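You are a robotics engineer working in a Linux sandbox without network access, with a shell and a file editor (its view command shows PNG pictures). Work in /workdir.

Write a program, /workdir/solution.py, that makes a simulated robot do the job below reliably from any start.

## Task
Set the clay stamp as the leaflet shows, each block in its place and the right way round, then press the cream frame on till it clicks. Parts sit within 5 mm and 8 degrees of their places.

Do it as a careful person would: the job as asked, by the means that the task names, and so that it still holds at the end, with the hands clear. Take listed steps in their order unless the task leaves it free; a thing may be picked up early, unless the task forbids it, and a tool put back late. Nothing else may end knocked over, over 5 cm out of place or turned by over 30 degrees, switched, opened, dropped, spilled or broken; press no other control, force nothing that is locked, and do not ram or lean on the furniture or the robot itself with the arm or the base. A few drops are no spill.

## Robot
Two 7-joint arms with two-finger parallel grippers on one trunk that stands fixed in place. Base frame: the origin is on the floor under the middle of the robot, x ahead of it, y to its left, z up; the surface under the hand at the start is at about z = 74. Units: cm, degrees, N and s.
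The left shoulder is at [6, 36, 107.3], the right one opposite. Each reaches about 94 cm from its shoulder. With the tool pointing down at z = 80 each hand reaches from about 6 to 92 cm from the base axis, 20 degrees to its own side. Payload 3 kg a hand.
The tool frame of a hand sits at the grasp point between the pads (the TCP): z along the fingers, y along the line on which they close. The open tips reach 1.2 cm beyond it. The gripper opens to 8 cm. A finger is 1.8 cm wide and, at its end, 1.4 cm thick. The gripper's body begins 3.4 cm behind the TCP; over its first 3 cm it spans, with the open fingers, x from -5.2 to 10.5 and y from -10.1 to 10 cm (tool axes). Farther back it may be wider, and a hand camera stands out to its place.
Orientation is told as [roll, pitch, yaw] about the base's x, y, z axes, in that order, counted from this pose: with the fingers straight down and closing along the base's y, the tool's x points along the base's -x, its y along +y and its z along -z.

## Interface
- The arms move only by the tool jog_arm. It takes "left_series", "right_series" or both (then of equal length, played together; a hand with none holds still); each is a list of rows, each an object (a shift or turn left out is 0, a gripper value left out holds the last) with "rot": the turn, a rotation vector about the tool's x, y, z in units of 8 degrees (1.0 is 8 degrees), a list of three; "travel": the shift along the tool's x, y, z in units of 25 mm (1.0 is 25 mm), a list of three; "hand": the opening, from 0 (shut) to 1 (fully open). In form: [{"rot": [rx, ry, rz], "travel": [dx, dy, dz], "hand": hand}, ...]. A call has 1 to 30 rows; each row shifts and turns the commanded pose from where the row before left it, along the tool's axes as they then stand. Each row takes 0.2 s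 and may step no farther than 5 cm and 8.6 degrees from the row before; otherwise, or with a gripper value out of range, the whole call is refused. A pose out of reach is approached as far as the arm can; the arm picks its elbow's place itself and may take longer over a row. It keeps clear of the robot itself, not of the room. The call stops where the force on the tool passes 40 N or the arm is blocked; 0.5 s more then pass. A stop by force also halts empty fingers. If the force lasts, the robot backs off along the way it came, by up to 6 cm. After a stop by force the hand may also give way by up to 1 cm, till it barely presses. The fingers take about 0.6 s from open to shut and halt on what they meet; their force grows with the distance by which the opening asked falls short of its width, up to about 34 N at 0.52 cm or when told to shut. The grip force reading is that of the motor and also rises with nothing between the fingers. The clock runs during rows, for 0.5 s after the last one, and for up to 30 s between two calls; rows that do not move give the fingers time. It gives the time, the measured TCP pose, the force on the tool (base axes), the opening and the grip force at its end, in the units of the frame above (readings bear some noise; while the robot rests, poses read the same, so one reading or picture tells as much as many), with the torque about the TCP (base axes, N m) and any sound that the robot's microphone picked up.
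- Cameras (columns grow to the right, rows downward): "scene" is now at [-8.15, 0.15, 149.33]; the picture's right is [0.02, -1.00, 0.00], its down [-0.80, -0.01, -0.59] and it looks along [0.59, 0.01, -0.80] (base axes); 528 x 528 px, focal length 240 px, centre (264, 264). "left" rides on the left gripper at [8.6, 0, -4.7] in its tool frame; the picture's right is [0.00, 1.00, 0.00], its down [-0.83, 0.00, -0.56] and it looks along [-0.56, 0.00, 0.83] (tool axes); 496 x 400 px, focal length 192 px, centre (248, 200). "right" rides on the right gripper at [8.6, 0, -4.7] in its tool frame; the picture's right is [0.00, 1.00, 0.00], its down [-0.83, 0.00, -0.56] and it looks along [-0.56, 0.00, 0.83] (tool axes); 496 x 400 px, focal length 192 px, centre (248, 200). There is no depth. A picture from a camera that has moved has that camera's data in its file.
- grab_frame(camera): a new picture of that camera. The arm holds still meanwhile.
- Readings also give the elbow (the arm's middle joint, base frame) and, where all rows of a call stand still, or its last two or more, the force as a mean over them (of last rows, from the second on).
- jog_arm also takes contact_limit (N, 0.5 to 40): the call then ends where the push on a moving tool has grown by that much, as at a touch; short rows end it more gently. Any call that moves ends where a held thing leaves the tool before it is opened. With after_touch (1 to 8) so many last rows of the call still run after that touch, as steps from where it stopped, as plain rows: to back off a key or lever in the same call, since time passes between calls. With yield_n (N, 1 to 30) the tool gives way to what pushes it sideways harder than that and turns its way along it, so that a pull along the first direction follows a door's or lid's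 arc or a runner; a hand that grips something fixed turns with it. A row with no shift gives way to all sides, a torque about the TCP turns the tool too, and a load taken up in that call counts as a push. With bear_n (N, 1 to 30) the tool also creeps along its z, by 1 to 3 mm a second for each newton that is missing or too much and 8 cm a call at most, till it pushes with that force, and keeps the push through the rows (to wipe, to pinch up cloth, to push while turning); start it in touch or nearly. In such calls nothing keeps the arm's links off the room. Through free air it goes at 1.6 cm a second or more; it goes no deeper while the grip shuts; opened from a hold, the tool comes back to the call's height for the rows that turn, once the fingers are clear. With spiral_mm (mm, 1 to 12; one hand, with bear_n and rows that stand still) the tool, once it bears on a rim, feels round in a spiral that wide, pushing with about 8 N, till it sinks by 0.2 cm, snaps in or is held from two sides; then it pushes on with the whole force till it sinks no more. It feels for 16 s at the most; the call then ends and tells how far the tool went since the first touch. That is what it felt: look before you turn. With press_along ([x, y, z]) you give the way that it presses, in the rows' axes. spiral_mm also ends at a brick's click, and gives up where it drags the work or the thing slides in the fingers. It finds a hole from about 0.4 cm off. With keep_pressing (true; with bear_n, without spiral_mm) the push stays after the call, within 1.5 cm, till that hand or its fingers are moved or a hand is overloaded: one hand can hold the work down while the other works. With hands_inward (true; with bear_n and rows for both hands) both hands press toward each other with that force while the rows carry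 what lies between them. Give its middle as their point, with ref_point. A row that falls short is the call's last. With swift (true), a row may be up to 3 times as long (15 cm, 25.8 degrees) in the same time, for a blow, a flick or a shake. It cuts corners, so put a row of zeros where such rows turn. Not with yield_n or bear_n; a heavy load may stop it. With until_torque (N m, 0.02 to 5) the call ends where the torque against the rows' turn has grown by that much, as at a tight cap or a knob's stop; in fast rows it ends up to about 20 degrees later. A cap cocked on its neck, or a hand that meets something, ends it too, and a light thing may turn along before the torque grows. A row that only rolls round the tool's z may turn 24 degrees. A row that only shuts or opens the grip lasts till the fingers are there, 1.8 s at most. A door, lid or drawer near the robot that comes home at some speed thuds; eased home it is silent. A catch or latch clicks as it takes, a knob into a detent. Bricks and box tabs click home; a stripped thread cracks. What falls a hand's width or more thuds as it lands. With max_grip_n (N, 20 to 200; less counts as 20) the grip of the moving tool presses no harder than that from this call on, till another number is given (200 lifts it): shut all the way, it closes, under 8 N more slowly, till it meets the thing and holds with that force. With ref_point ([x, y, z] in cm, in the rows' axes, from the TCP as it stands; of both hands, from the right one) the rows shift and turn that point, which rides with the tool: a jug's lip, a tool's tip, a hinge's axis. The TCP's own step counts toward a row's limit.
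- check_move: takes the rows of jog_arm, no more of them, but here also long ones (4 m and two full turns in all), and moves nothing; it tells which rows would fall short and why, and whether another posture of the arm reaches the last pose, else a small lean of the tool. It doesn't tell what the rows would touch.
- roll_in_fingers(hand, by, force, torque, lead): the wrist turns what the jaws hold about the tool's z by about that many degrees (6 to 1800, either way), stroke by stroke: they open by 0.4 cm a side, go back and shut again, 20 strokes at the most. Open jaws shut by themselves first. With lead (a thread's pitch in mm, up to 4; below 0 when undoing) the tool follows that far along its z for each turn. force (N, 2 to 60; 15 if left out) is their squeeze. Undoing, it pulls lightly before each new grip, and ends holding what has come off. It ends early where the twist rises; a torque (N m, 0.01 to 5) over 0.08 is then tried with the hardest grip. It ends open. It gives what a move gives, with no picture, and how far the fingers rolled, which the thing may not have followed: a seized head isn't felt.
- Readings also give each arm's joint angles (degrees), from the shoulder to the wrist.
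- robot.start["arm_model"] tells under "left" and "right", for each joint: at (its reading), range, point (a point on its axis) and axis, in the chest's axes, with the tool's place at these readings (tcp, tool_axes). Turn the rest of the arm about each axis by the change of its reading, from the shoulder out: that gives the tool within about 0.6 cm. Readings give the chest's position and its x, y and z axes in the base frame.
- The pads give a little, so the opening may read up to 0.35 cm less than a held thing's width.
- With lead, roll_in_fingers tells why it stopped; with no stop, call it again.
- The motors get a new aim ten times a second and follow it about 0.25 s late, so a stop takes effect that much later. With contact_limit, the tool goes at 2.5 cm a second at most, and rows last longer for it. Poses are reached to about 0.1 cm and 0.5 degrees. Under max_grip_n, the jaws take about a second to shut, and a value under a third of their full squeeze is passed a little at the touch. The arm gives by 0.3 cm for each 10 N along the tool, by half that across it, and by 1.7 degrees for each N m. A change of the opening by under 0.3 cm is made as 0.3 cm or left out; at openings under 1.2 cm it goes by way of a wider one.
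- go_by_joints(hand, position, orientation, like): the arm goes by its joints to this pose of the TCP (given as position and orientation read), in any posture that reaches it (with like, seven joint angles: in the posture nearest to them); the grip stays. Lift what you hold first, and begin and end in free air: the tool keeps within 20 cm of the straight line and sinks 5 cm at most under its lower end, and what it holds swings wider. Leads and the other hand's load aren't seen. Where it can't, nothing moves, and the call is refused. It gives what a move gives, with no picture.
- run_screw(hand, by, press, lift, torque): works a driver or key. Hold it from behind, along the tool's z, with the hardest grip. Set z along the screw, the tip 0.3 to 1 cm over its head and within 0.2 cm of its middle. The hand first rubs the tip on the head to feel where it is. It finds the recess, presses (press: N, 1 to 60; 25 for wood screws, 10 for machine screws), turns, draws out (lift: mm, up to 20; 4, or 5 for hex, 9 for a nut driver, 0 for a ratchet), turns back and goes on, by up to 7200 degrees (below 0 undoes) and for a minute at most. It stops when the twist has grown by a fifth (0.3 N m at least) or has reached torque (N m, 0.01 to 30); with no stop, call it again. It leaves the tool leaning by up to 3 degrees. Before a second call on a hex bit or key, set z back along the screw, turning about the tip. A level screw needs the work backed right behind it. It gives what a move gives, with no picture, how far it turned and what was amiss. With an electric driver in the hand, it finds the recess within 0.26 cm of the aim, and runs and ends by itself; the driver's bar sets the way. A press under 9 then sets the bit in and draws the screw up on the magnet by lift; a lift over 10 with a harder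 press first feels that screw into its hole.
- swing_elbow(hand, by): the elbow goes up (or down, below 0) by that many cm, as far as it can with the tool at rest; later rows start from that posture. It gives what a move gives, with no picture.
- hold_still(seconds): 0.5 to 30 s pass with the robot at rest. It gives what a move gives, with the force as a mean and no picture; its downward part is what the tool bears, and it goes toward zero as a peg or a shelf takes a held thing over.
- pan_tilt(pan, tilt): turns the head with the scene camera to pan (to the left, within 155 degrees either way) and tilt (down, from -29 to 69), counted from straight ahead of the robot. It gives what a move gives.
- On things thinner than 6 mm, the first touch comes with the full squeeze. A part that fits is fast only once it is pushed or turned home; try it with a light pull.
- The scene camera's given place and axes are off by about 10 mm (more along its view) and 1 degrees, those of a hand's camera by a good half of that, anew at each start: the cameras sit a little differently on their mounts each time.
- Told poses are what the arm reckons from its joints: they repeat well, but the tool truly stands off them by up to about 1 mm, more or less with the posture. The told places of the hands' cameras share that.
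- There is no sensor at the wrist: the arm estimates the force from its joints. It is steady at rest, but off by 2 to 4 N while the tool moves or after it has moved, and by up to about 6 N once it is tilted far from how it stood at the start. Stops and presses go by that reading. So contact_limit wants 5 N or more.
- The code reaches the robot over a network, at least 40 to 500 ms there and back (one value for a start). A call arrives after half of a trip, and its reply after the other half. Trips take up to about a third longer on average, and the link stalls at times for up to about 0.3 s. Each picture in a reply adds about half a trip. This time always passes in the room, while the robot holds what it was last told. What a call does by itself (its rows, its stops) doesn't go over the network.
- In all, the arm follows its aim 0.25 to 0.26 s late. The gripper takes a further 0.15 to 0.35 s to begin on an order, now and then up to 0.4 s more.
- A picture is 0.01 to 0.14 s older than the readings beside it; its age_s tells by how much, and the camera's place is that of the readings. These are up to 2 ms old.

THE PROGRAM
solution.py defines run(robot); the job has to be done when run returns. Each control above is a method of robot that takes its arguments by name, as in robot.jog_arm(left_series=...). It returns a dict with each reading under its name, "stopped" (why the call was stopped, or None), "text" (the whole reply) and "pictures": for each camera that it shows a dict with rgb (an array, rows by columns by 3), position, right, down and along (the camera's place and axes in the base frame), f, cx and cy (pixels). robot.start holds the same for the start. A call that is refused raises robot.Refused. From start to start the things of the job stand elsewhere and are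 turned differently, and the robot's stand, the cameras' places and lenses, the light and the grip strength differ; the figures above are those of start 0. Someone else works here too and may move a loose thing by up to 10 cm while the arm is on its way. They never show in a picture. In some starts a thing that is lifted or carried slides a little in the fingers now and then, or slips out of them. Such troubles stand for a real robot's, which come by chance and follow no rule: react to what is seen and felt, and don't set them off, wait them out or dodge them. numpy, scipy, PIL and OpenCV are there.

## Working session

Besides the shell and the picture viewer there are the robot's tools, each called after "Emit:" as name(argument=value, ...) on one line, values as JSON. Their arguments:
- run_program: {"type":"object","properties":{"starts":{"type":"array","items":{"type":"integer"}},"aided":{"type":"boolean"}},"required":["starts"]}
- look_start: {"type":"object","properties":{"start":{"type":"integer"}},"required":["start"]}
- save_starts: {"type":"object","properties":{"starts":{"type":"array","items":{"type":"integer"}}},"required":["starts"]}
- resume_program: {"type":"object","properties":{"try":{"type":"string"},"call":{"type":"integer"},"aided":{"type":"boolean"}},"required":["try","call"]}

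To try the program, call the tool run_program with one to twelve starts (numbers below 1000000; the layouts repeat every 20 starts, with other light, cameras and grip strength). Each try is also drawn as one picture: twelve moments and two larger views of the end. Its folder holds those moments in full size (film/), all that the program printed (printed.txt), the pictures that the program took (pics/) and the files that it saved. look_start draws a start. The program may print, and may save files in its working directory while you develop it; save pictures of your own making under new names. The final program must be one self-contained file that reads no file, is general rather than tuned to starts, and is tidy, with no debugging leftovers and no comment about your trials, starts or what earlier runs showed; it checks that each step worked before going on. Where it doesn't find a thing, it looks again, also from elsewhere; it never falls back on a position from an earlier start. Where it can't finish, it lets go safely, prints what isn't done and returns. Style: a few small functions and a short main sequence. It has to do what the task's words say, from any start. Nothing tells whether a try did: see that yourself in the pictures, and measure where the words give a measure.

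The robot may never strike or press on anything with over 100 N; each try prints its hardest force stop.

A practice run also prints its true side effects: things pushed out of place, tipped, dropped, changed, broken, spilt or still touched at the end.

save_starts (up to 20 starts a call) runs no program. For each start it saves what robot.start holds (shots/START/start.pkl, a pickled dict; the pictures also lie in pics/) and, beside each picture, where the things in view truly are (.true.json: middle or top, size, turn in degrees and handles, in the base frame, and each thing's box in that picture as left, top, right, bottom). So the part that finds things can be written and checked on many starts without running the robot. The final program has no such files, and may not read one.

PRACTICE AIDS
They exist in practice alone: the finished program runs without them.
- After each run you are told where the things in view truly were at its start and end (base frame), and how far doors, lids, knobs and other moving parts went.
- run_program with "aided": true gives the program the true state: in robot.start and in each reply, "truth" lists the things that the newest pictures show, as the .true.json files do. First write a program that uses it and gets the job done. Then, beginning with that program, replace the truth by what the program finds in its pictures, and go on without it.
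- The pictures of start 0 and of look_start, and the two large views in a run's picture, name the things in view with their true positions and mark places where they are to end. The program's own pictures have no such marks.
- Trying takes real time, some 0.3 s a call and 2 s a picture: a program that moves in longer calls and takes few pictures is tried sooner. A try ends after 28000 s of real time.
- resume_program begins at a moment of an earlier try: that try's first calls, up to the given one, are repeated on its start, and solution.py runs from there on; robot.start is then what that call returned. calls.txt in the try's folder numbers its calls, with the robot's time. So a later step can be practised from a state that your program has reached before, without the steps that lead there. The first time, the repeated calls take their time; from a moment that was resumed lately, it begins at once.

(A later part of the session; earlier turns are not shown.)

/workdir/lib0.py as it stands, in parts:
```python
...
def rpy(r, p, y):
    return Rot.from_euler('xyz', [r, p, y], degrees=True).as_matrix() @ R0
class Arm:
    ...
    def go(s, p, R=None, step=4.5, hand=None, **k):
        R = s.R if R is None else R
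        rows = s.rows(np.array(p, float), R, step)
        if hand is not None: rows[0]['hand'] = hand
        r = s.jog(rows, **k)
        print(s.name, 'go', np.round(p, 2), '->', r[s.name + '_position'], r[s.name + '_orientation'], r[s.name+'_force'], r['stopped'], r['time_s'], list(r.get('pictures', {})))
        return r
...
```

Emit:
run_program(starts=[0])

```text
start 0: the program ran to its end; ended at 36 s after 35 calls; force stops 0; side effects: none; picture: runs/002_start0/film.png
truly, at the start (base frame, cm): steel stamp bed middle [50.1, -12.9, 75.6], turned -161.0 degrees; star block middle [61.3, 2.9, 75.6], turned -64.0 degrees; letter block middle [74.5, -45.2, 75.6], turned -86.0 degrees; letter block middle [67.9, 0.1, 75.6], turned -34.0 degrees; letter block middle [69.7, -40.0, 75.6], turned 155.0 degrees; letter block middle [84.3, 10.0, 75.6], turned 55.0 degrees; letter block middle [68.1, -24.9, 75.6], turned -99.0 degrees; letter block middle [57.3, -1.2, 75.6], turned -79.0 degrees; letter block middle [75.4, -24.3, 75.6], turned 175.0 degrees; letter block middle [66.7, 25.9, 75.6], turned 10.0 degrees; star block middle [50.9, -28.1, 75.6], turned 94.0 degrees; keeper frame middle [77.6, -6.4, 75.8], turned 80.0 degrees
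truly, at the end (base frame, cm): steel stamp bed middle [50.1, -12.9, 75.6], turned -161.0 degrees; star block middle [61.3, 2.9, 75.6], turned -64.0 degrees; letter block middle [74.5, -45.2, 75.6], turned -86.0 degrees; letter block middle [67.9, 0.1, 75.6], turned -34.0 degrees; letter block middle [69.7, -40.0, 75.6], turned 155.0 degrees; letter block middle [84.3, 10.0, 75.6], turned 55.0 degrees; letter block middle [68.1, -24.9, 75.6], turned -99.0 degrees; letter block middle [57.3, -1.2, 75.6], turned -79.0 degrees; letter block middle [75.4, -24.3, 75.6], turned 175.0 degrees; letter block middle [66.7, 25.9, 75.6], turned 10.0 degrees; star block middle [50.9, -28.1, 75.6], turned 94.0 degrees; keeper frame middle [77.6, -6.4, 75.8], turned 80.0 degrees; stamp leaflet middle [99.3, -17.7, 87.3], turned -86.0 degrees; frame rest middle [77.3, -5.6, 74.6], turned -92.0 degrees; thumb bowl middle [103.5, -54.0, 76.0], turned -90.0 degrees; small clay petal middle [72.8, 57.8, 77.5], turned -90.0 degrees
bout the tool's z of: [220.0, -120.0]
chest position: [-0.01, -0.02, 107.31]
chest axes: [[1.0, 0.0, 0.0], [0.0, 1.0, 0.0002], [0.0, -0.0002, 1.0]]
head pan, tilt: [1.0, 53.6]
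dict_keys(['stopped', 'text', 'time_s', 'left_position', 'left_orientation', 'left_force', 'left_moment', 'left_opening', 'left_grip_force', 'left_joint angles', 'left_elbow', 'right_position', 'right_orientation', 'right_force', 'right_moment', 'right_opening', 'right_grip_force', 'right_joint angles', 'right_elbow', "left joints allow a turn about the tool's z of", 'chest position', 'chest axes', 'head pan, tilt', 'pictures'])
right go [ 72 -15  96] -> [71.98, -14.95, 95.98] [0.0, -20.0, -0.2] [0.7, 0.1, 0.7] None 3.3 []
right go [ 82 -28  88] -> [82.01, -27.97, 88.03] [0.3, -20.0, -0.1] [-1.6, 1.1, 0.4] None 4.9 []
right go [ 86 -28  84] -> [86.03, -28.06, 84.03] [-0.4, -14.8, 0.6] [1.2, 2.8, -0.6] None 6.1 []
right go [ 86 -15  96] -> [86.05, -15.06, 95.96] [0.0, -25.3, -0.4] [0.3, 0.2, -1.1] None 7.5 []
right go [ 86 -28  96] -> [86.06, -27.84, 96.04] [-0.1, -24.9, 0.3] [1.6, 1.1, 1.6] None 9.5 []
right go [ 86 -10  86] -> [86.02, -10.11, 86.05] [0.3, -14.9, -0.3] [1.1, 0.9, 0.3] None 11.9 []
right go [78.  -6.4 86. ] -> [78.03, -6.42, 85.91] [-0.3, -0.1, -9.8] [-0.3, 0.1, 0.6] None 13.9 []
right go [77.6 -6.4 80. ] -> [77.56, -6.36, 80.05] [0.3, -0.2, -9.8] [1.2, 0.2, 0.8] None 14.9 []
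right go [75.  -6.4 90. ] -> [75.03, -6.42, 90.02] [-0.2, 0.1, -0.2] [1.2, -1.0, -1.0] None 16.4 []
right go [ 50.1 -12.9  88. ] -> [50.08, -12.81, 88.0] [0.3, 0.0, 18.8] [2.2, 0.9, -0.2] None 19.1 []
right go [ 50.1 -12.9  86. ] -> [50.1, -12.9, 85.95] [0.1, 0.0, -70.9] [0.0, -0.7, -0.5] None 22.1 []
right go [ 50.1 -12.9  80. ] -> [50.08, -13.0, 80.1] [-0.1, -0.1, -71.2] [1.3, 0.3, 0.8] None 23.1 []
right go [ 50.9 -28.1  86. ] -> [51.02, -28.01, 85.97] [0.1, -0.2, 0.3] [0.9, 0.7, -0.3] None 25.6 []
right go [ 50.9 -28.1  80. ] -> [50.83, -28.16, 79.94] [-0.1, 0.3, 3.9] [0.2, 1.1, 0.8] None 26.6 []
right go [ 50.9 -28.1  76.5] -> [50.92, -28.11, 76.6] [-0.1, 0.1, 3.9] [0.4, 1.0, -0.2] None 27.4 []
right go [ 50.9 -28.1  80. ] -> [50.92, -28.14, 79.87] [0.1, 0.3, -86.1] [0.0, 0.9, -1.2] None 30.6 []
right go [ 50.9 -28.1  76.5] -> [50.89, -28.07, 76.55] [0.1, -0.2, -85.9] [0.1, 1.5, 2.0] None 31.3 []
right go [ 50.9 -28.1  90. ] -> [50.9, -28.11, 89.96] [0.0, 0.0, 0.6] [-1.5, 0.7, -1.7] None 34.1 []
right go [ 74 -32  86] -> [74.04, -32.16, 86.03] [0.0, 0.2, -0.5] [-0.7, 0.3, -0.4] None 35.9 []
```

```bash
cd /workdir; ls -R runs | head -80; head -30 runs/002_start0/printed.txt; head -20 runs/002_start0/calls.txt | cut -c1-250; python3 -c "
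import pickle,cv2,numpy as np
d=pickle.load(open('runs/002_start0/explore.pkl','rb'))
def g(n): return cv2.resize(d[n]['pictures']['right']['rgb'][::-1,::-1,::-1],None,fx=1.6,fy=1.6,interpolation=cv2.INTER_CUBIC)
cv2.imwrite('tmp/a.png',np.vstack([np.hstack([g('leaf1'),g('leaf3')]),np.hstack([g('leaf4'),g('leaf5')])]))
cv2.imwrite('tmp/b.png',np.vstack([np.hstack([g('frame1'),g('frame2')]),np.hstack([g('bed2'),g('bed3')])]))
cv2.imwrite('tmp/c.png',np.vstack([np.hstack([g('star1'),g('star2')]),np.hstack([g('star3'),g('blocks')])]))
"
```

```text
runs:
002_start0

runs/002_start0:
calls.txt
explore.pkl
film
film.png
pics
printed.txt
solution.py

runs/002_start0/film:
00_0s.png
01_6s.png
02_6s.png
03_12s.png
04_12s.png
05_19s.png
06_19s.png
07_26s.png
08_26s.png
09_31s.png
10_31s.png
11_36s.png

runs/002_start0/pics:
000_left.json
000_left.png
000_right.json
000_right.png
000_scene.json
000_scene.png
003_right.json
003_right.png
005_right.json
005_right.png
008_right.json
008_right.png
010_right.json
010_right.png
012_right.json
012_right.png
015_right.json
015_right.png
017_right.json
017_right.png
019_right.json
019_right.png
023_right.json
023_right.png
025_right.json
025_right.png
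027_right.json
027_right.png
031_right.json
031_right.png
033_right.json
033_right.png
037_right.json
037_right.png
040_right.json
040_right.png
left go [ 50  35 103] -> [49.95, 35.04, 103.01] [-0.2, 0.1, -0.1] [1.2, -0.2, 0.1] None 1.4 []
time_s: 1.4
left_position: [49.95, 35.04, 103.01]
left_orientation: [-0.2, 0.1, -0.1]
left_force: [1.2, -0.2, 0.1]
left_moment: [-0.12, 0.08, 0.22]
left_opening: 8.0
left_grip_force: 0.0
left_joint angles: [5.4, -15.7, -4.1, 142.2, -1.2, 53.6, 2.1]
left_elbow: [5.4, 36.6, 139.9]
right_position: [51.02, -32.57, 100.72]
right_orientation: [0.0, 0.1, 0.0]
right_force: [0.1, 0.5, -0.2]
right_moment: [-0.01, -0.01, 0.1]
right_opening: 8.0
right_grip_force: 0.2
right_joint angles: [-0.1, -11.7, 4.4, 141.8, 1.2, 49.9, 3.4]
right_elbow: [7.69, -35.39, 139.91]
left joints allow a turn about the tool's z of: [220.0, -120.0]
chest position: [-0.01, -0.02, 107.31]
chest axes: [[1.0, 0.0, 0.0], [0.0, 1.0, 0.0002], [0.0, -0.0002, 1.0]]
head pan, tilt: [1.0, 53.6]
dict_keys(['stopped', 'text', 'time_s', 'left_position', 'left_orientation', 'left_force', 'left_moment', 'left_opening', 'left_grip_force', 'left_joint angles', 'left_elbow', 'right_position', 'right_orientation', 'right_force', 'right_moment', 'right_opening', 'right_grip_force', 'right_joint angles', 'right_elbow', "left joints allow a turn about the tool's z of", 'chest position', 'chest axes', 'head pan, tilt', 'pictures'])
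right go [ 72 -15  96] -> [71.98, -14.95, 95.98] [0.0, -20.0, -0.2] [0.7, 0.1, 0.7] None 3.3 []
right go [ 82 -28  88] -> [82.01, -27.97, 88.03] [0.3, -20.0, -0.1] [-1.6, 1.1, 0.4] None 4.9 []
right go [ 86 -28  84] -> [86.03, -28.06, 84.03] [-0.4, -14.8, 0.6] [1.2, 2.8, -0.6] None 6.1 []
right go [ 86 -15  96] -> [86.05, -15.06, 95.96] [0.0, -25.3, -0.4] [0.3, 0.2, -1.1] None 7.5 []
right go [ 86 -28  96] -> [86.06, -27.84, 96.04] [-0.1, -24.9, 0.3] [1.6, 1.1, 1.6] None 9.5 []
right go [ 86 -10  86] -> [86.02, -10.11, 86.05] [0.3, -14.9, -0.3] [1.1, 0.9, 0.3] None 11.9 []
right go [78.  -6.4 86. ] -> [78.03, -6.42, 85.91] [-0.3, -0.1, -9.8] [-0.3, 0.1, 0.6] None 13.9 []
1 1.4 s jog_arm
2 3.3 s jog_arm
3 3.3 s grab_frame
4 4.9 s jog_arm
5 5.0 s grab_frame
6 6.1 s jog_arm
7 6.2 s grab_frame
8 7.5 s jog_arm
9 7.6 s grab_frame
10 9.5 s jog_arm
11 9.6 s grab_frame
12 11.9 s jog_arm
13 11.9 s grab_frame
14 13.9 s jog_arm
15 13.9 s grab_frame
16 14.9 s jog_arm
17 14.9 s grab_frame
18 16.4 s jog_arm
19 19.1 s jog_arm
20 19.1 s grab_frame
```

View /workdir/tmp/a.png

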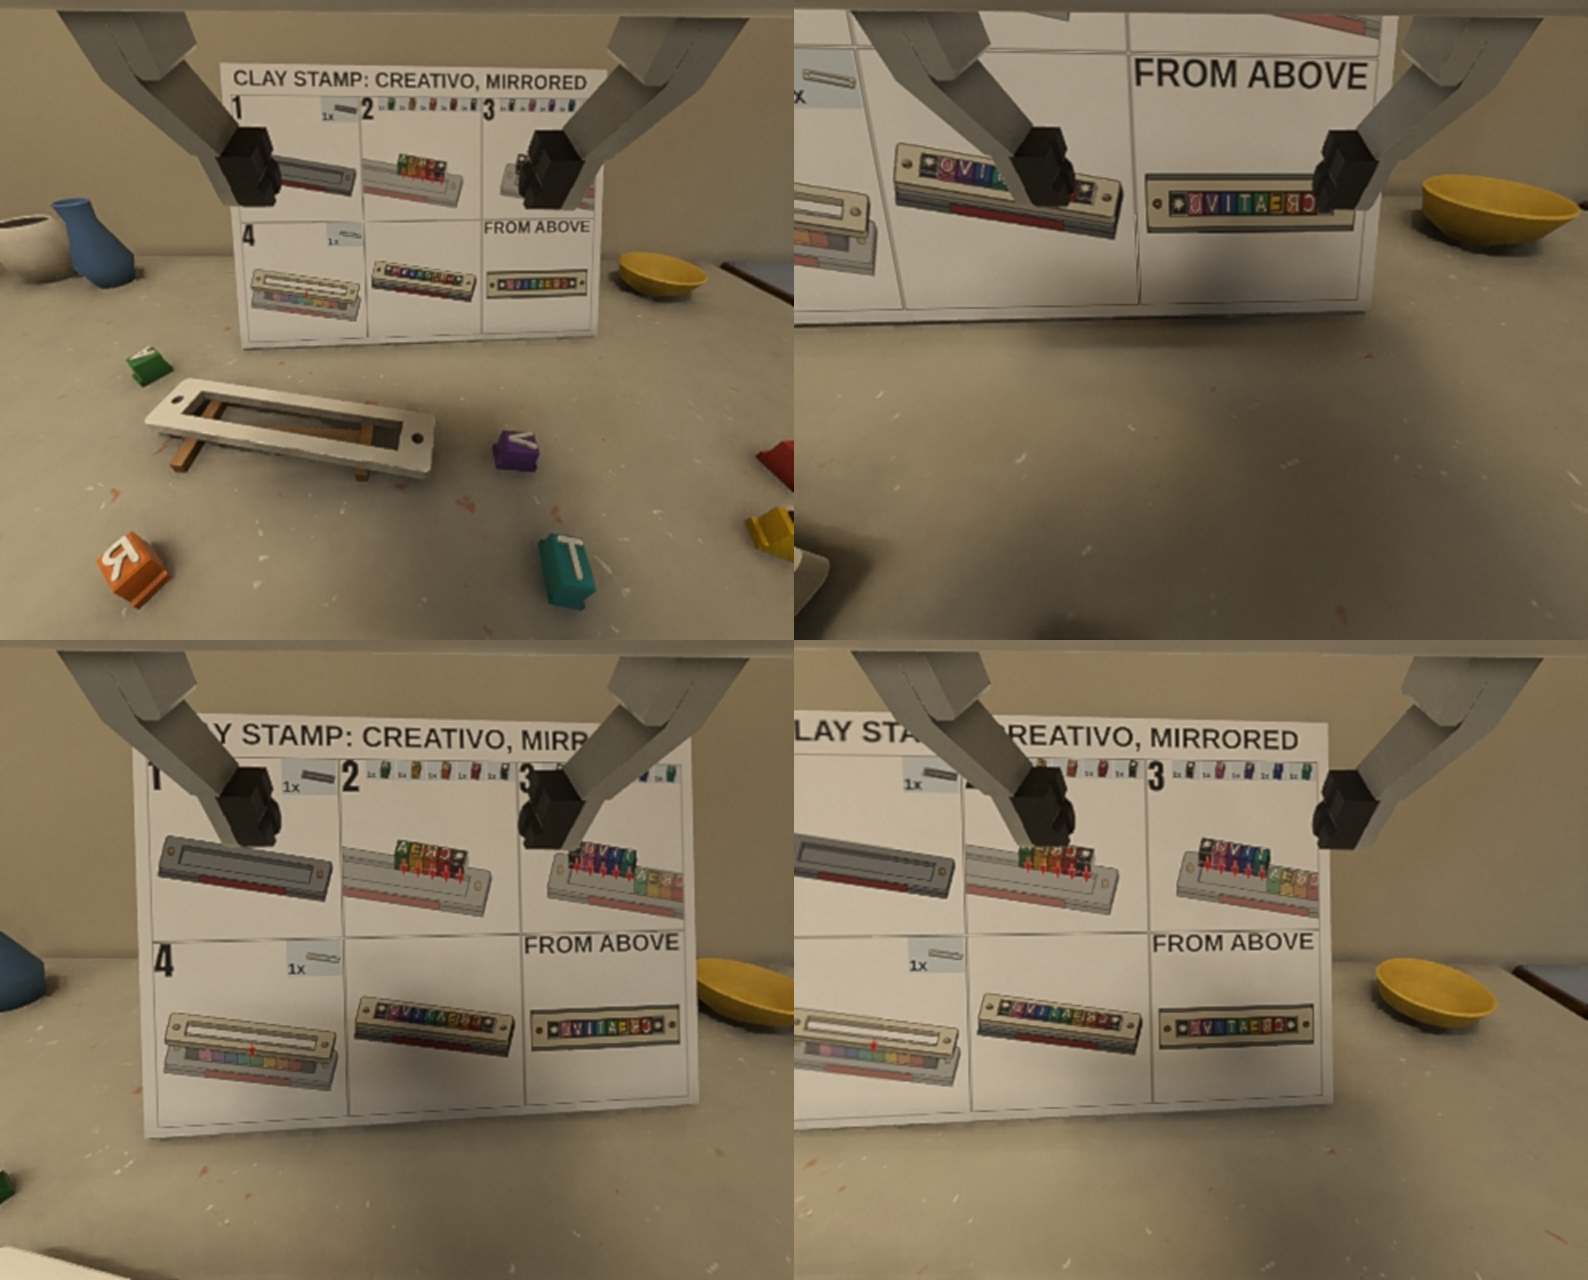

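View /workdir/tmp/b.png

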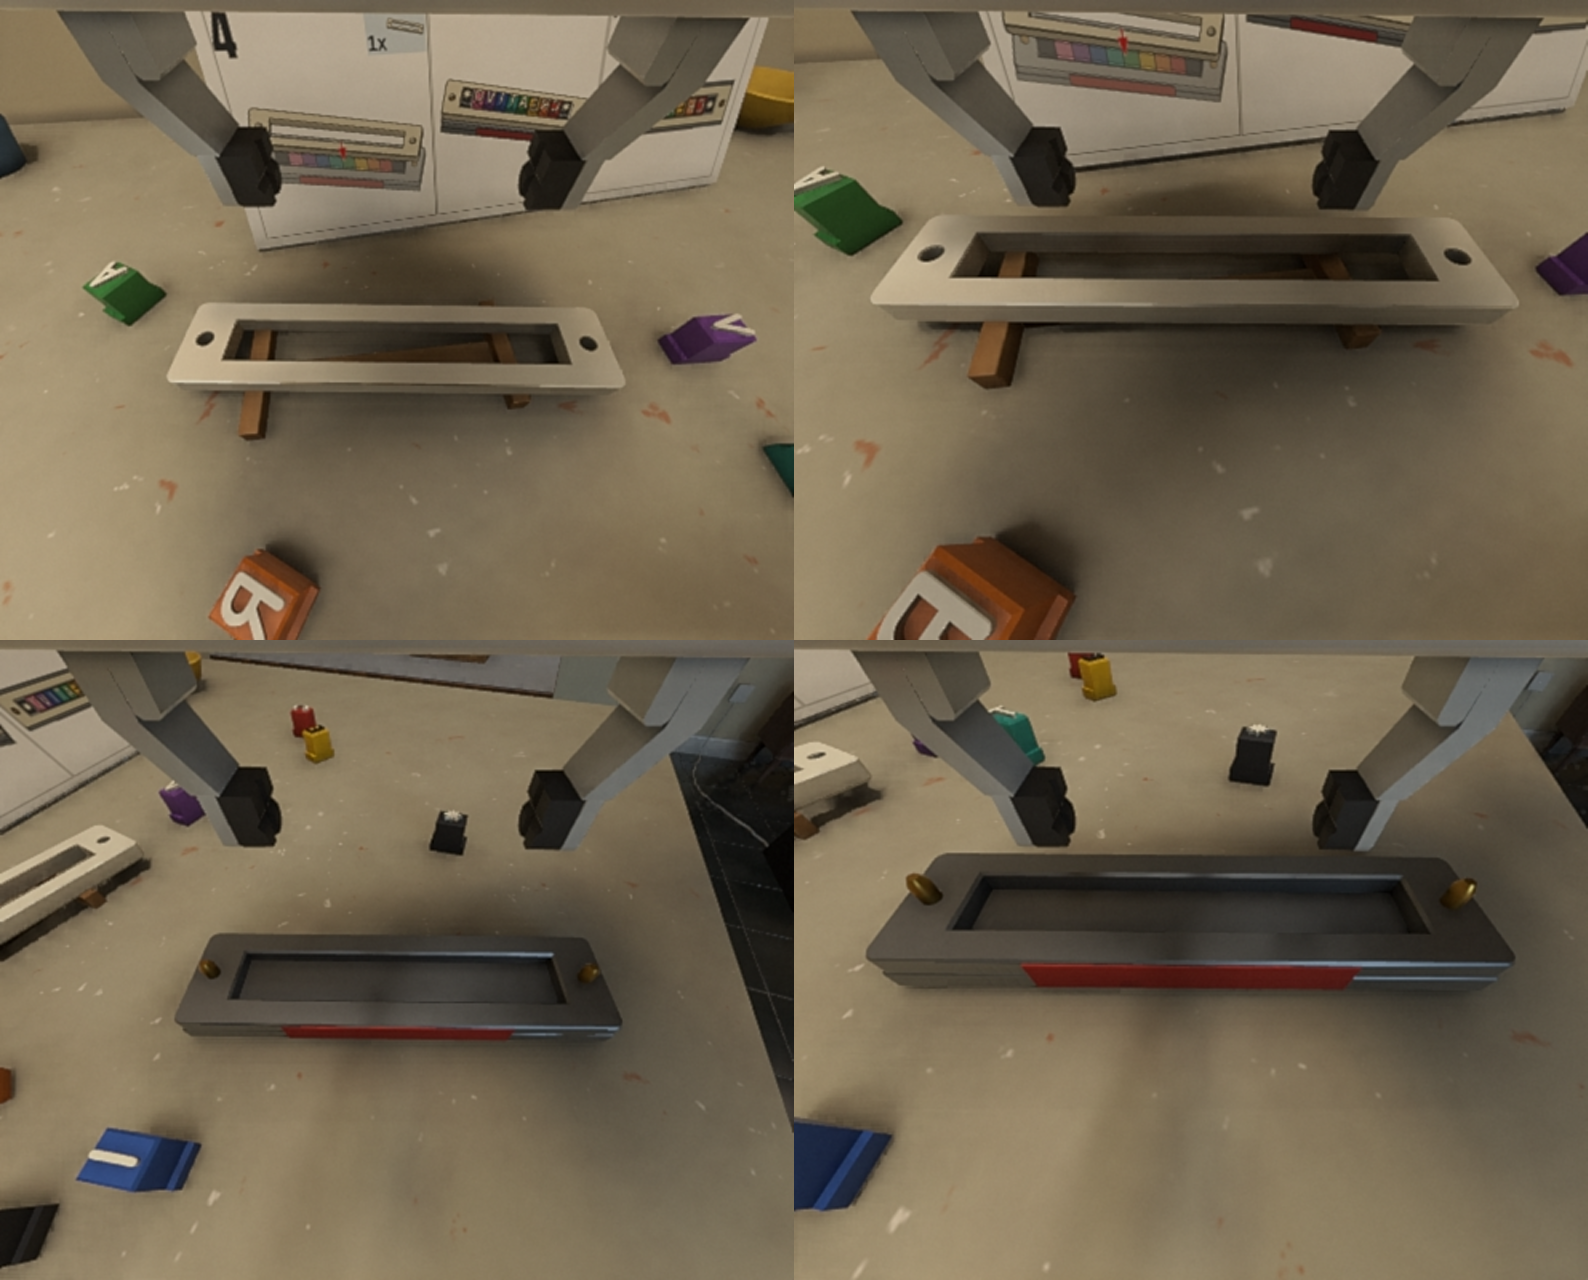

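View /workdir/tmp/c.png

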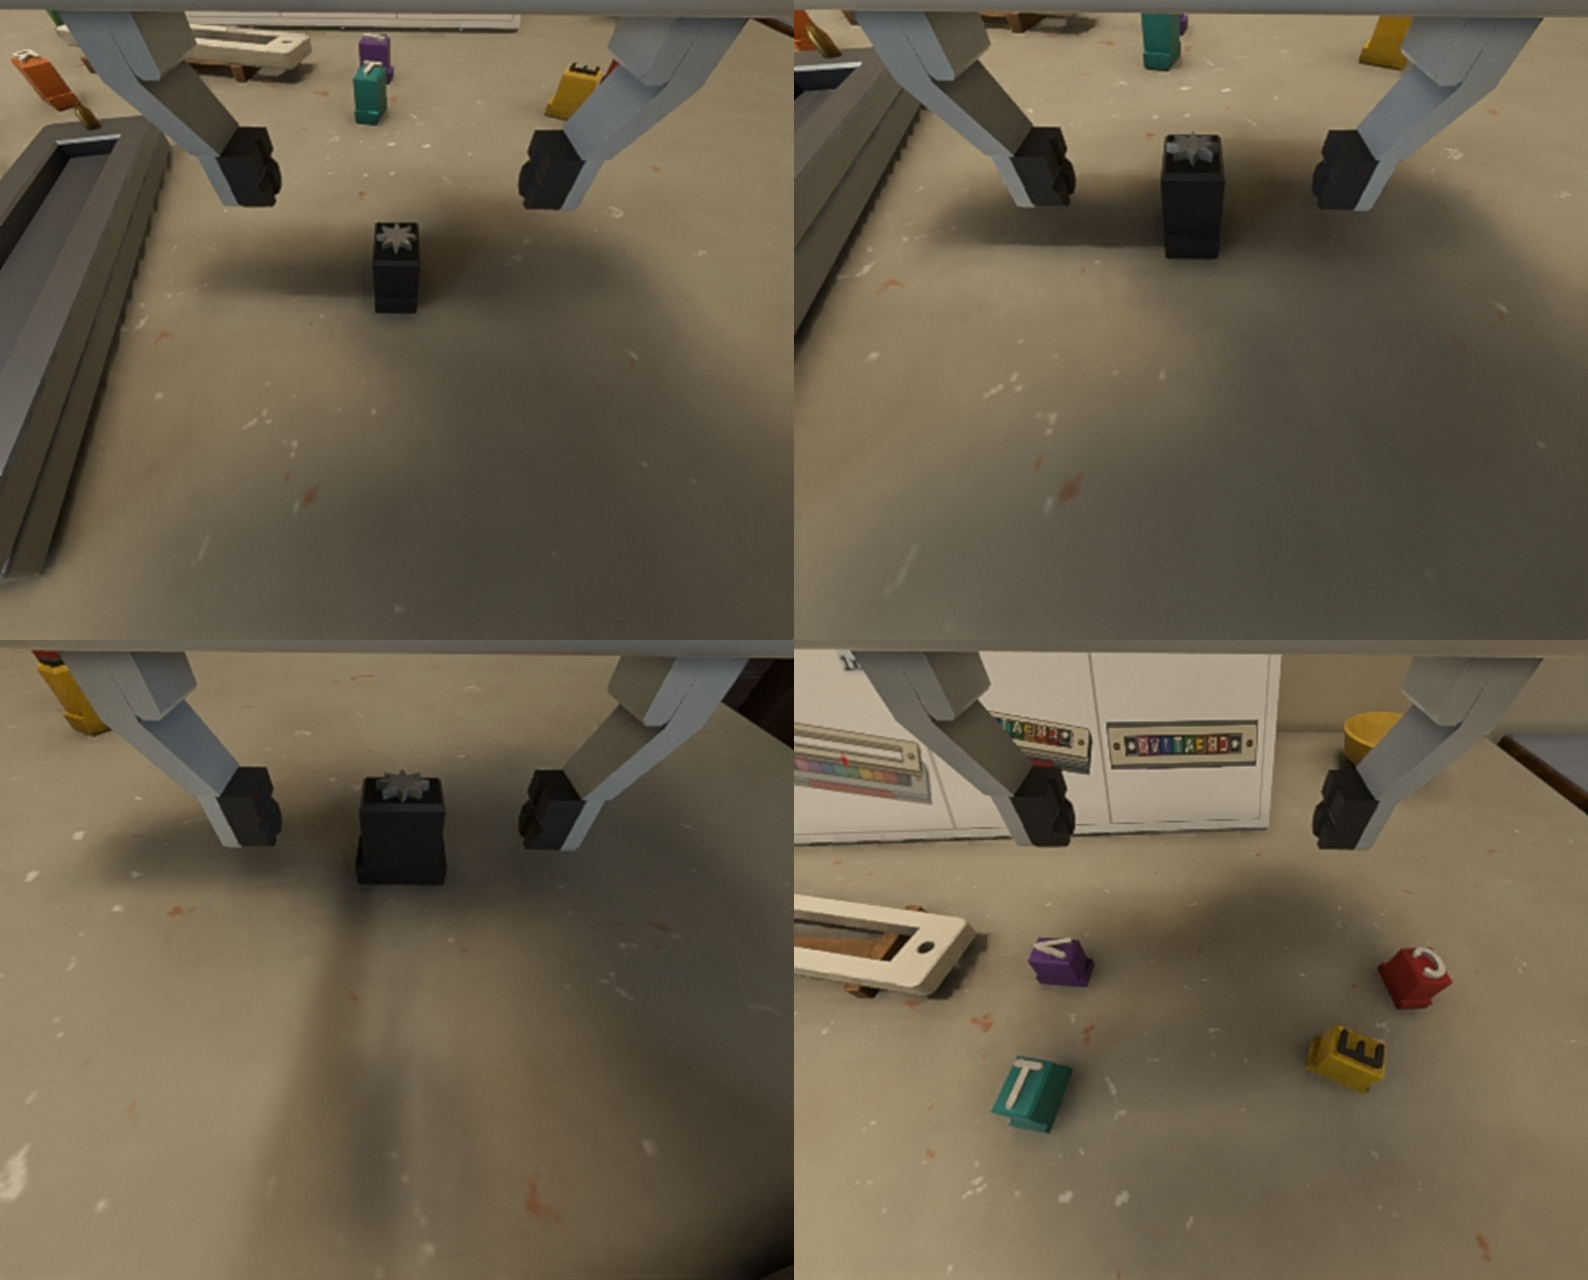

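```bash
cd /workdir; cat > ba.py <<'EOF'
import pickle,cv2,numpy as np,sys,itertools
from scipy.optimize import least_squares
from scipy.spatial.transform import Rotation as Rot
def cam(p):
    R=np.array([p['right'],p['down'],p['along']],float).T
    u,_,vt=np.linalg.svd(R); return np.array(p['position'],float),u@vt
def matches(pics,z=74.0):
    # rectify to table plane, match patches
    S=20.; out=[]
    rect=[]
    for p in pics:
        c,R=cam(p)
        ax=R[:,2]; mid=c+ax*(z-c[2])/ax[2]
        o=np.round(mid[:2]-20)
        X,Y=np.meshgrid(np.arange(800)/S+o[0],np.arange(800)/S+o[1])
        P=(np.dstack([X,Y,np.full_like(X,z)])-c)@R
        u=p['cx']-.5+p['f']*P[...,0]/P[...,2]; v=p['cy']-.5+p['f']*P[...,1]/P[...,2]
        ok=(P[...,2]>1)&(u>2)&(u<493)&(v>2)&(v<265)
        g=cv2.remap(p['rgb'].astype(np.float32).mean(2),u.astype(np.float32),v.astype(np.float32),cv2.INTER_CUBIC)
        g=cv2.GaussianBlur(g,(0,0),2)-cv2.GaussianBlur(g,(0,0),10)
        rect.append((o,g,ok,u,v))
    for i,j in itertools.combinations(range(len(pics)),2):
        oi,gi,ki,ui,vi=rect[i]; oj,gj,kj,uj,vj=rect[j]
        m=cv2.erode(ki.astype(np.uint8),np.ones((41,41)))
        pts=cv2.goodFeaturesToTrack(gi,400,0.003,15,mask=m,blockSize=9)
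        if pts is None: continue
        for x,y in pts[:,0].astype(int):
            if min(x,y)<20 or max(x,y)>779: continue
            xj,yj=(np.array([x,y])+(oi-oj)*S).astype(int)
            if min(xj,yj)<60 or max(xj,yj)>739 or not kj[yj,xj]: continue
            T=gi[y-16:y+17,x-16:x+17]
            if np.abs(T).max()>30: continue
            r=cv2.matchTemplate(gj[yj-56:yj+57,xj-56:xj+57],T,cv2.TM_CCOEFF_NORMED)
            _,mx,_,(a,b)=cv2.minMaxLoc(r)
            if mx<.88 or min(a,b)<1 or max(a,b)>79: continue
            dx=(r[b,a-1]-r[b,a+1])/(2*(r[b,a-1]-2*mx+r[b,a+1])); dy=(r[b-1,a]-r[b+1,a])/(2*(r[b-1,a]-2*mx+r[b+1,a]))
            xx,yy=xj+a-40+dx,yj+b-40+dy
            uu=cv2.getRectSubPix(uj.astype(np.float32),(1,1),(float(xx),float(yy)))[0,0]; vv=cv2.getRectSubPix(vj.astype(np.float32),(1,1),(float(xx),float(yy)))[0,0]
            out.append((i,j,ui[y,x],vi[y,x],uu,vv))
    return np.array(out)
def solve(pics,M,free):
    C=np.array([cam(p)[0] for p in pics]); Rs=np.array([cam(p)[1] for p in pics])
    def back(x,i,u,v):
        f=pics[0]['f']*(1+x[6]); a=(u-247.5-x[8])/f; b=(v-199.5-x[9])/f; k=1+x[7]*(a*a+b*b)
        d=np.stack([a*k,b*k,np.ones_like(a)],1)@Rot.from_rotvec(x[3:6]).as_matrix().T
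        d=np.einsum('nij,nj->ni',Rs[i],d); c=C[i]+Rs[i]@x[:3]
        return (c+d*((74+x[10]-c[:,2])/d[:,2])[:,None])[:,:2]
    def res(y):
        x=np.zeros(11); x[free]=y
        return (back(x,M[:,0].astype(int),M[:,2],M[:,3])-back(x,M[:,1].astype(int),M[:,4],M[:,5])).ravel()
    y=np.zeros(len(free))
    for sc in (.5,.2,.05): y=least_squares(res,y,loss='cauchy',f_scale=sc).x
    x=np.zeros(11); x[free]=y; r=np.abs(res(y))
    print(len(M),'med',np.median(r).round(4),'t',x[:3].round(3),'r',np.degrees(x[3:6]).round(3),'rest',x[6:].round(4))
    return x
if __name__=='__main__':
    d=pickle.load(open('runs/002_start0/explore.pkl','rb'))
    pics=[v['pictures']['right'] for v in d.values()]
    M=matches(pics)
    for free in ([0,1,2,3,4,5],[0,1,2,3,4,5,10],[0,1,2,3,4,5,6,10],[0,1,2,3,4,5,6,7,10],list(range(11))): solve(pics,M,free)
EOF
python3 ba.py
```

```text
470 med 0.3457 t [ 0.048 -0.285 -0.396] r [-0.285  0.034 -0.638] rest [0. 0. 0. 0. 0.]
470 med 0.3444 t [ 0.05  -0.256 -0.43 ] r [-0.28   0.029 -0.639] rest [0.     0.     0.     0.     0.0473]
470 med 0.349 t [ 0.052 -0.264 -0.524] r [-0.318  0.018 -0.624] rest [0.0046 0.     0.     0.     0.0618]
470 med 0.349 t [ 0.052 -0.263 -0.523] r [-0.317  0.018 -0.624] rest [0.0046 0.0001 0.     0.     0.0628]
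470 med 0.3503 t [ 0.054 -0.268 -0.504] r [-0.21   0.061 -0.624] rest [ 3.900e-03 -3.000e-04  2.120e-01 -3.694e-01  5.150e-02]
```

```bash
cd /workdir; python3 - <<'EOF'
import re
s=open('ba.py').read()
s=s.replace("print(len(M),'med',np.median(r).round(4)","n=np.hypot(r[::2],r[1::2]); print(len(M),'inl',(n<.1).sum(),(n<.3).sum(),'med',np.median(n[n<.3]).round(4)")
open('ba.py','w').write(s)
EOF
python3 ba.py; python3 - <<'EOF'
import pickle,cv2,numpy as np
d=pickle.load(open('/workdir/runs/002_start0/explore.pkl','rb'))
def g(n,x0,y0,w,h,k): return cv2.resize(np.clip(255*(d[n]['pictures']['right']['rgb'][::-1,::-1,::-1][y0:y0+h,x0:x0+w]/255.)**.6,0,255).astype(np.uint8),None,fx=k,fy=k,interpolation=cv2.INTER_CUBIC)
a=np.hstack([g('star2',200,70,100,100,5),g('star3',200,70,100,100,5),g('leaf3',230,90,100,100,5)])
b=np.hstack([g('bed3',40,120,150,100,5),g('bed3',310,120,150,100,5)])
cv2.imwrite('/workdir/tmp/a.png',np.vstack([a,b]))
EOF
```

```text
470 inl 145 174 med 0.0445 t [ 0.048 -0.285 -0.396] r [-0.285  0.034 -0.638] rest [0. 0. 0. 0. 0.]
470 inl 145 174 med 0.0425 t [ 0.05  -0.256 -0.43 ] r [-0.28   0.029 -0.639] rest [0.     0.     0.     0.     0.0473]
470 inl 149 175 med 0.0421 t [ 0.052 -0.264 -0.524] r [-0.318  0.018 -0.624] rest [0.0046 0.     0.     0.     0.0618]
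470 inl 149 175 med 0.0419 t [ 0.052 -0.263 -0.523] r [-0.317  0.018 -0.624] rest [0.0046 0.0001 0.     0.     0.0628]
470 inl 149 176 med 0.0418 t [ 0.054 -0.268 -0.504] r [-0.21   0.061 -0.624] rest [ 3.900e-03 -3.000e-04  2.120e-01 -3.694e-01  5.150e-02]
```

View /workdir/tmp/a.png

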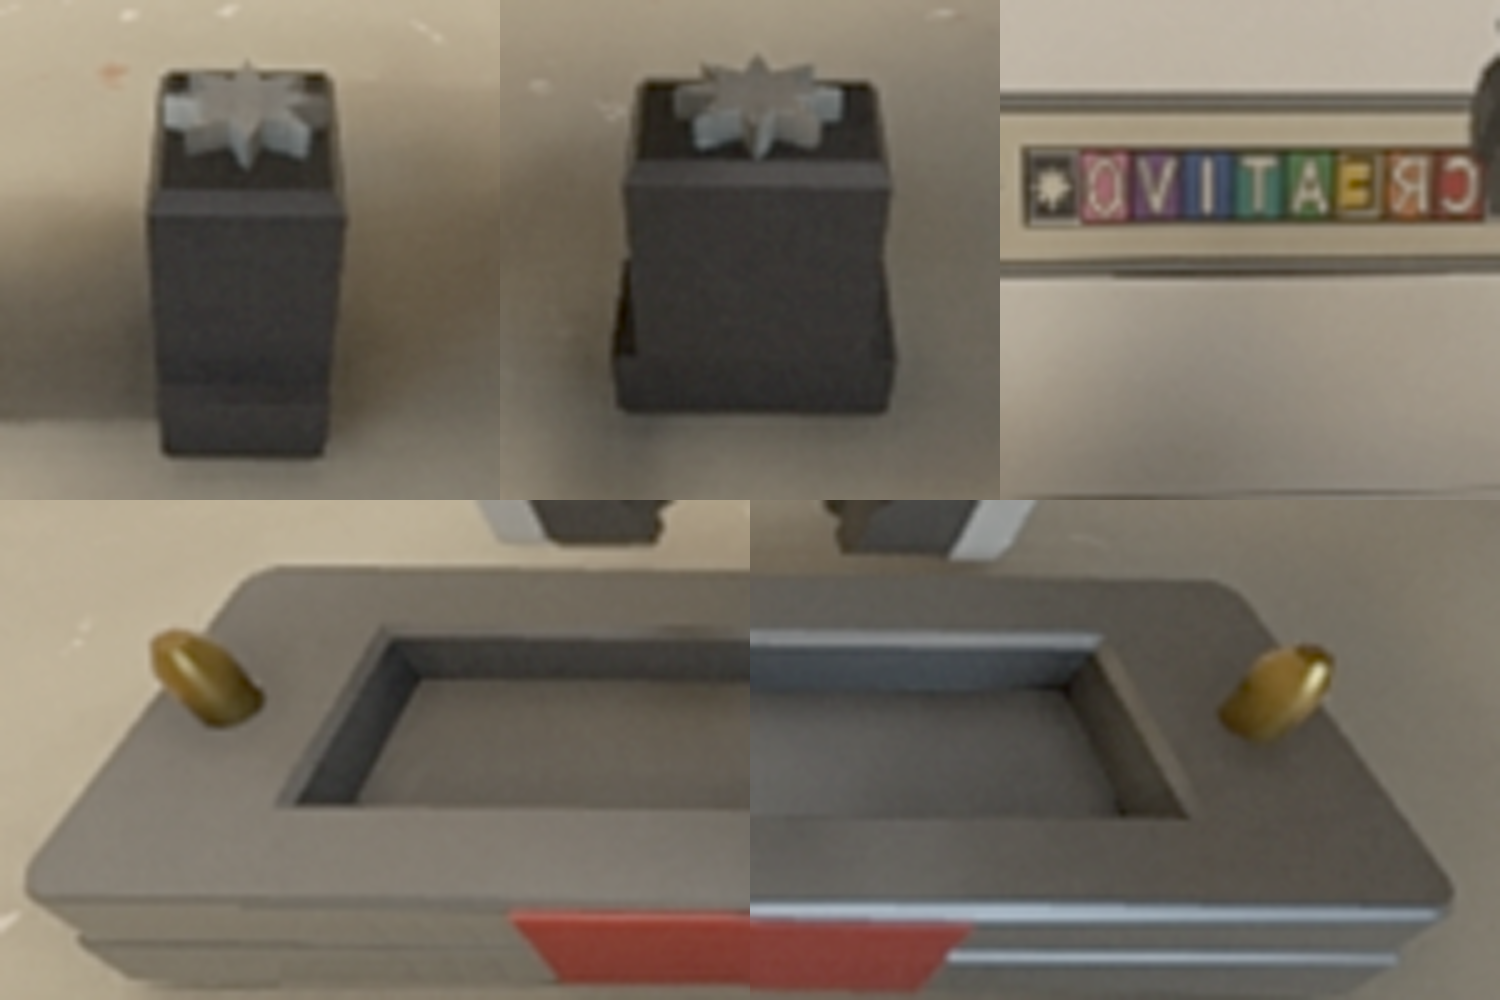

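```bash
cd /workdir; cat > meas.py <<'EOF'
import pickle,cv2,numpy as np
from scipy.spatial.transform import Rotation as Rot
from ba import cam
X=np.array([0.05,-0.256,-0.43,*np.radians([-0.28,0.029,-0.639])])
def ccam(p,x=X):
    c,R=cam(p); return c+R@x[:3],R@Rot.from_rotvec(x[3:6]).as_matrix()
def proj(p,P,x=X):
    c,R=ccam(p,x); Q=(P-c)@R
    return np.stack([247.5+p['f']*Q[...,0]/Q[...,2],199.5+p['f']*Q[...,1]/Q[...,2]],-1)
def plane(p,o,a,b,w,h,S,x=X,gam=.6):
    U,V=np.meshgrid((np.arange(int(w*S))+.5)/S-w/2,h/2-(np.arange(int(h*S))+.5)/S)
    uv=proj(p,np.array(o)+U[...,None]*a+V[...,None]*b,x).astype(np.float32)
    im=cv2.remap(p['rgb'],uv[...,0],uv[...,1],cv2.INTER_CUBIC)
    return np.ascontiguousarray((255*(im[...,::-1]/255.)**gam).astype(np.uint8))
def grid(im,w,h,S,st=1.):
    for i in np.arange(-20,20.01,st):
        for j in np.arange(-20,20.01,st):
            x,y=int((w/2+i)*S),int((h/2-j)*S)
            if 0<=x<im.shape[1] and 0<=y<im.shape[0]: cv2.circle(im,(x,y),1,(0,255,0) if abs(i)>.01 and abs(j)>.01 else (0,0,255),-1)
    return im
def ax(y): y=np.radians(y); return np.array([np.cos(y),np.sin(y),0]),np.array([-np.sin(y),np.cos(y),0])
if __name__=='__main__':
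    d=pickle.load(open('runs/002_start0/explore.pkl','rb')); P={k:v['pictures']['right'] for k,v in d.items()}
    a,b=ax(-161); ims=[]
    for n in ('bed1','bed2','bed3'): ims.append(grid(plane(P[n],[50.1,-12.9,76.05],a,b,25,7,60),25,7,60))
    cv2.imwrite('tmp/a.png',np.vstack(ims))
EOF
python3 meas.py
```

```text
(no output)
```

View /workdir/tmp/a.png

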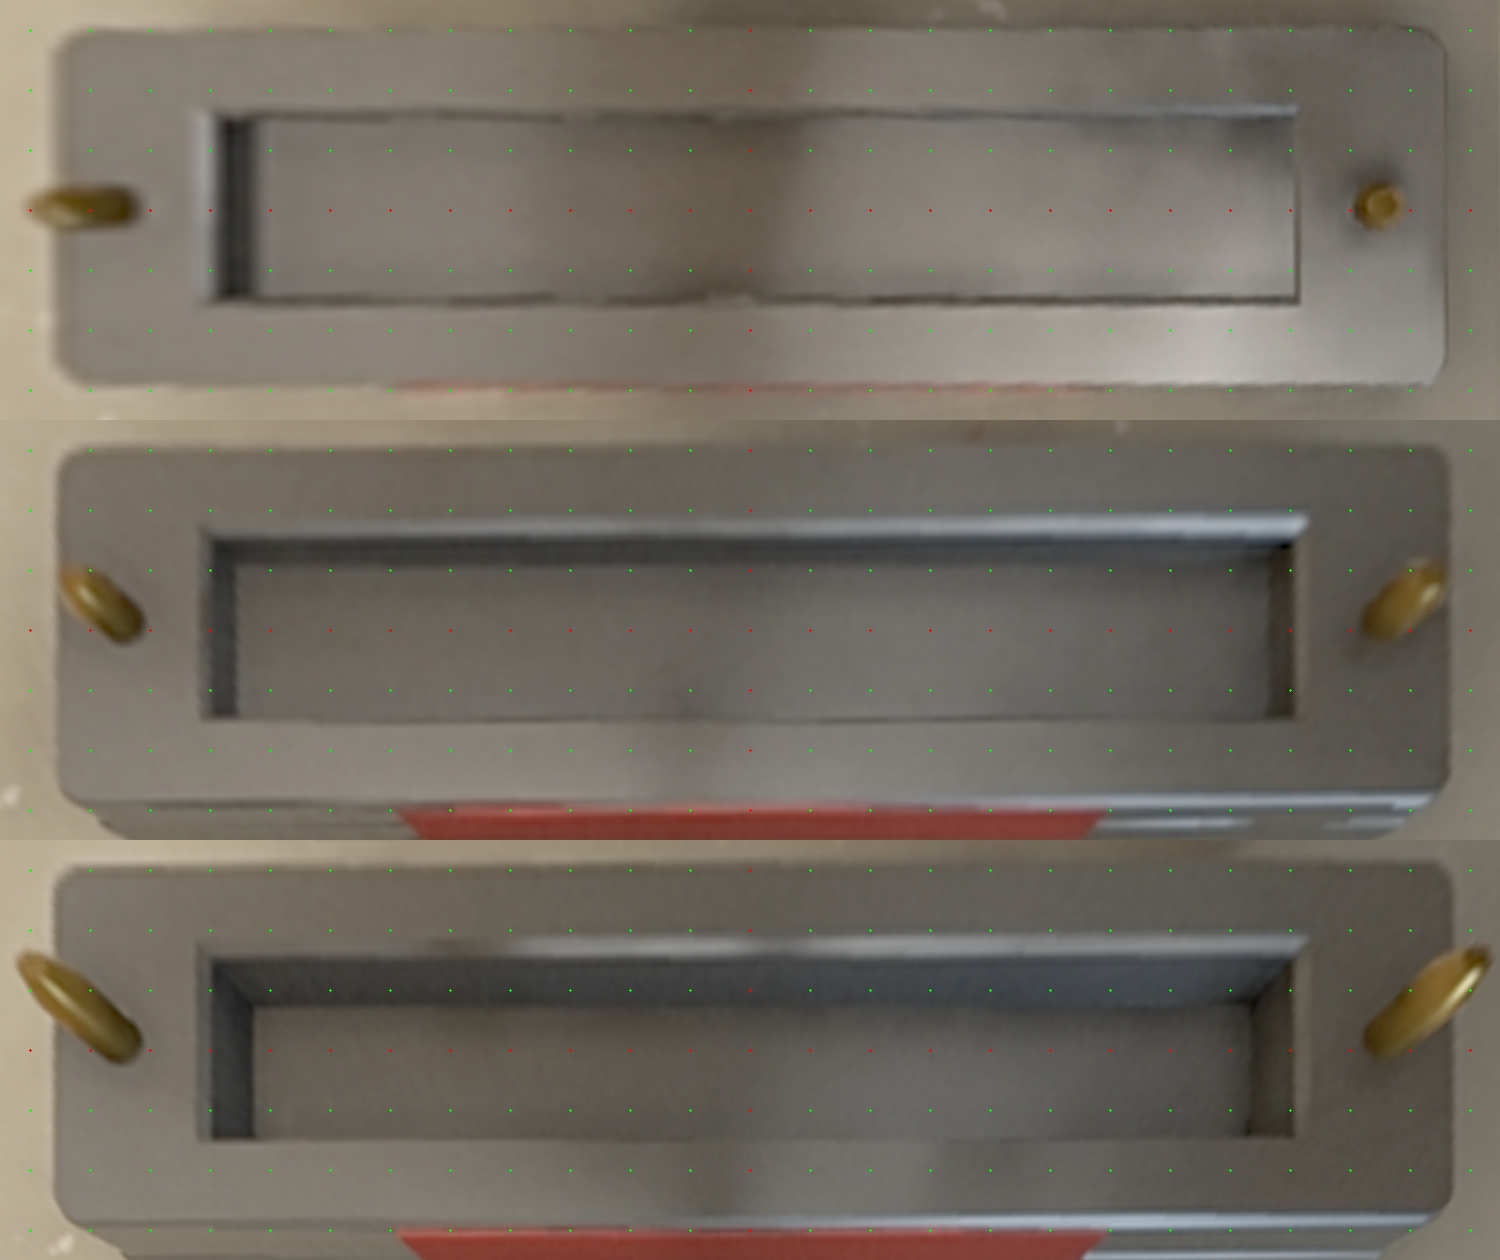

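```bash
cd /workdir; cat >> lib0.py <<'EOF'
def wrap(a): return (a + 180) % 360 - 180
def yaw_of(a):
    sg = 1 if a.name == 'left' else -1
    az = np.degrees(np.arctan2(a.p[1] - 36 * sg, a.p[0] - 6))
    est = az + sg * a.last[a.name + '_joint angles'][6]
    return est + wrap(a.last[a.name + '_orientation'][2] - est)
def pick_yaw(a, p, y):
    sg = 1 if a.name == 'left' else -1
    mid = np.degrees(np.arctan2(p[1] - 36 * sg, p[0] - 6)) - 45 * sg
    return mid + wrap(y - mid), abs(wrap(y - mid))
def goy(a, p, yaw, step=4.5, hand=None, **k):
    p = np.array(p, float)
    y1, _ = pick_yaw(a, p, yaw); y0 = yaw_of(a)
    if abs(y1 - y0) > 170:
        a.go((a.p + p) / 2, rpy(0, 0, (y0 + y1) / 2), step)
    return a.go(p, rpy(0, 0, y1), step, hand, **k)
def ax(y): y=np.radians(y); return np.array([np.cos(y),np.sin(y),0]),np.array([-np.sin(y),np.cos(y),0])
EOF
cat lib0.py > solution.py; cat >> solution.py <<'EOF'
B = {'S1':(61.3,2.9,-64),'C':(74.5,-45.2,-86),'R':(67.9,.1,-34),'E':(69.7,-40,155),'A':(84.3,10,55),'T':(68.1,-24.9,-99),'I':(57.3,-1.2,-79),'V':(75.4,-24.3,175),'O':(66.7,25.9,10),'S2':(50.9,-28.1,94)}
def run(robot):
    L, R = Arm(robot, 'left'), Arm(robot, 'right')
    out = {}
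    def snap(a, n):
        robot.hold_still(seconds=.5)
        r = robot.grab_frame(camera=a.name); out[n] = r
    def tour(a, names):
        for n in names:
            x, y, w = B[n]; c = np.array([x, y, 0.])
            y0 = 180 if n == 'A' else 0
            if n == 'A': y0 = -150
            goy(a, c + ax(y0)[0] * 8 + [0, 0, 81], y0); snap(a, n + '_top')
            if n == 'A': continue
            for k in range(4):
                if pick_yaw(a, c, w + 90 * k)[1] < 150:
                    goy(a, c + [0, 0, 80], w + 90 * k); snap(a, f'{n}_{k}')
    def big(a):
        for nm, c, w in (('bed', (50.1, -12.9, 0), -161), ('frame', (77.6, -6.4, 0), 80)):
            c = np.array(c)
            for k in range(4):
                if pick_yaw(a, c, w + 90 * k)[1] < 150:
                    goy(a, c + [0, 0, 81], w + 90 * k); snap(a, f'{a.name}_{nm}_{k}')
                    if nm == 'bed' or k == 1:
                        goy(a, c + ax(w + 90 * k)[0] * 8 + [0, 0, 85], w + 90 * k); snap(a, f'{a.name}_{nm}_{k}t')
            if nm == 'bed':
                for e in (-1, 1):
                    goy(a, c + ax(w)[0] * 9 * e + ax(w + 90)[0] * 8 + [0, 0, 80], w + 90); snap(a, f'{a.name}_{nm}_end{e}')
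    L.go([45, 45, 100], rpy(0, 0, 0))
    tour(R, ['S2', 'T', 'V', 'E', 'C']); big(R)
    goy(R, [45, -45, 100], 0)
    tour(L, ['O', 'A', 'R', 'S1', 'I']); big(L)
    pickle.dump(out, open('explore.pkl', 'wb'))
EOF
```

```text
(no output)
```

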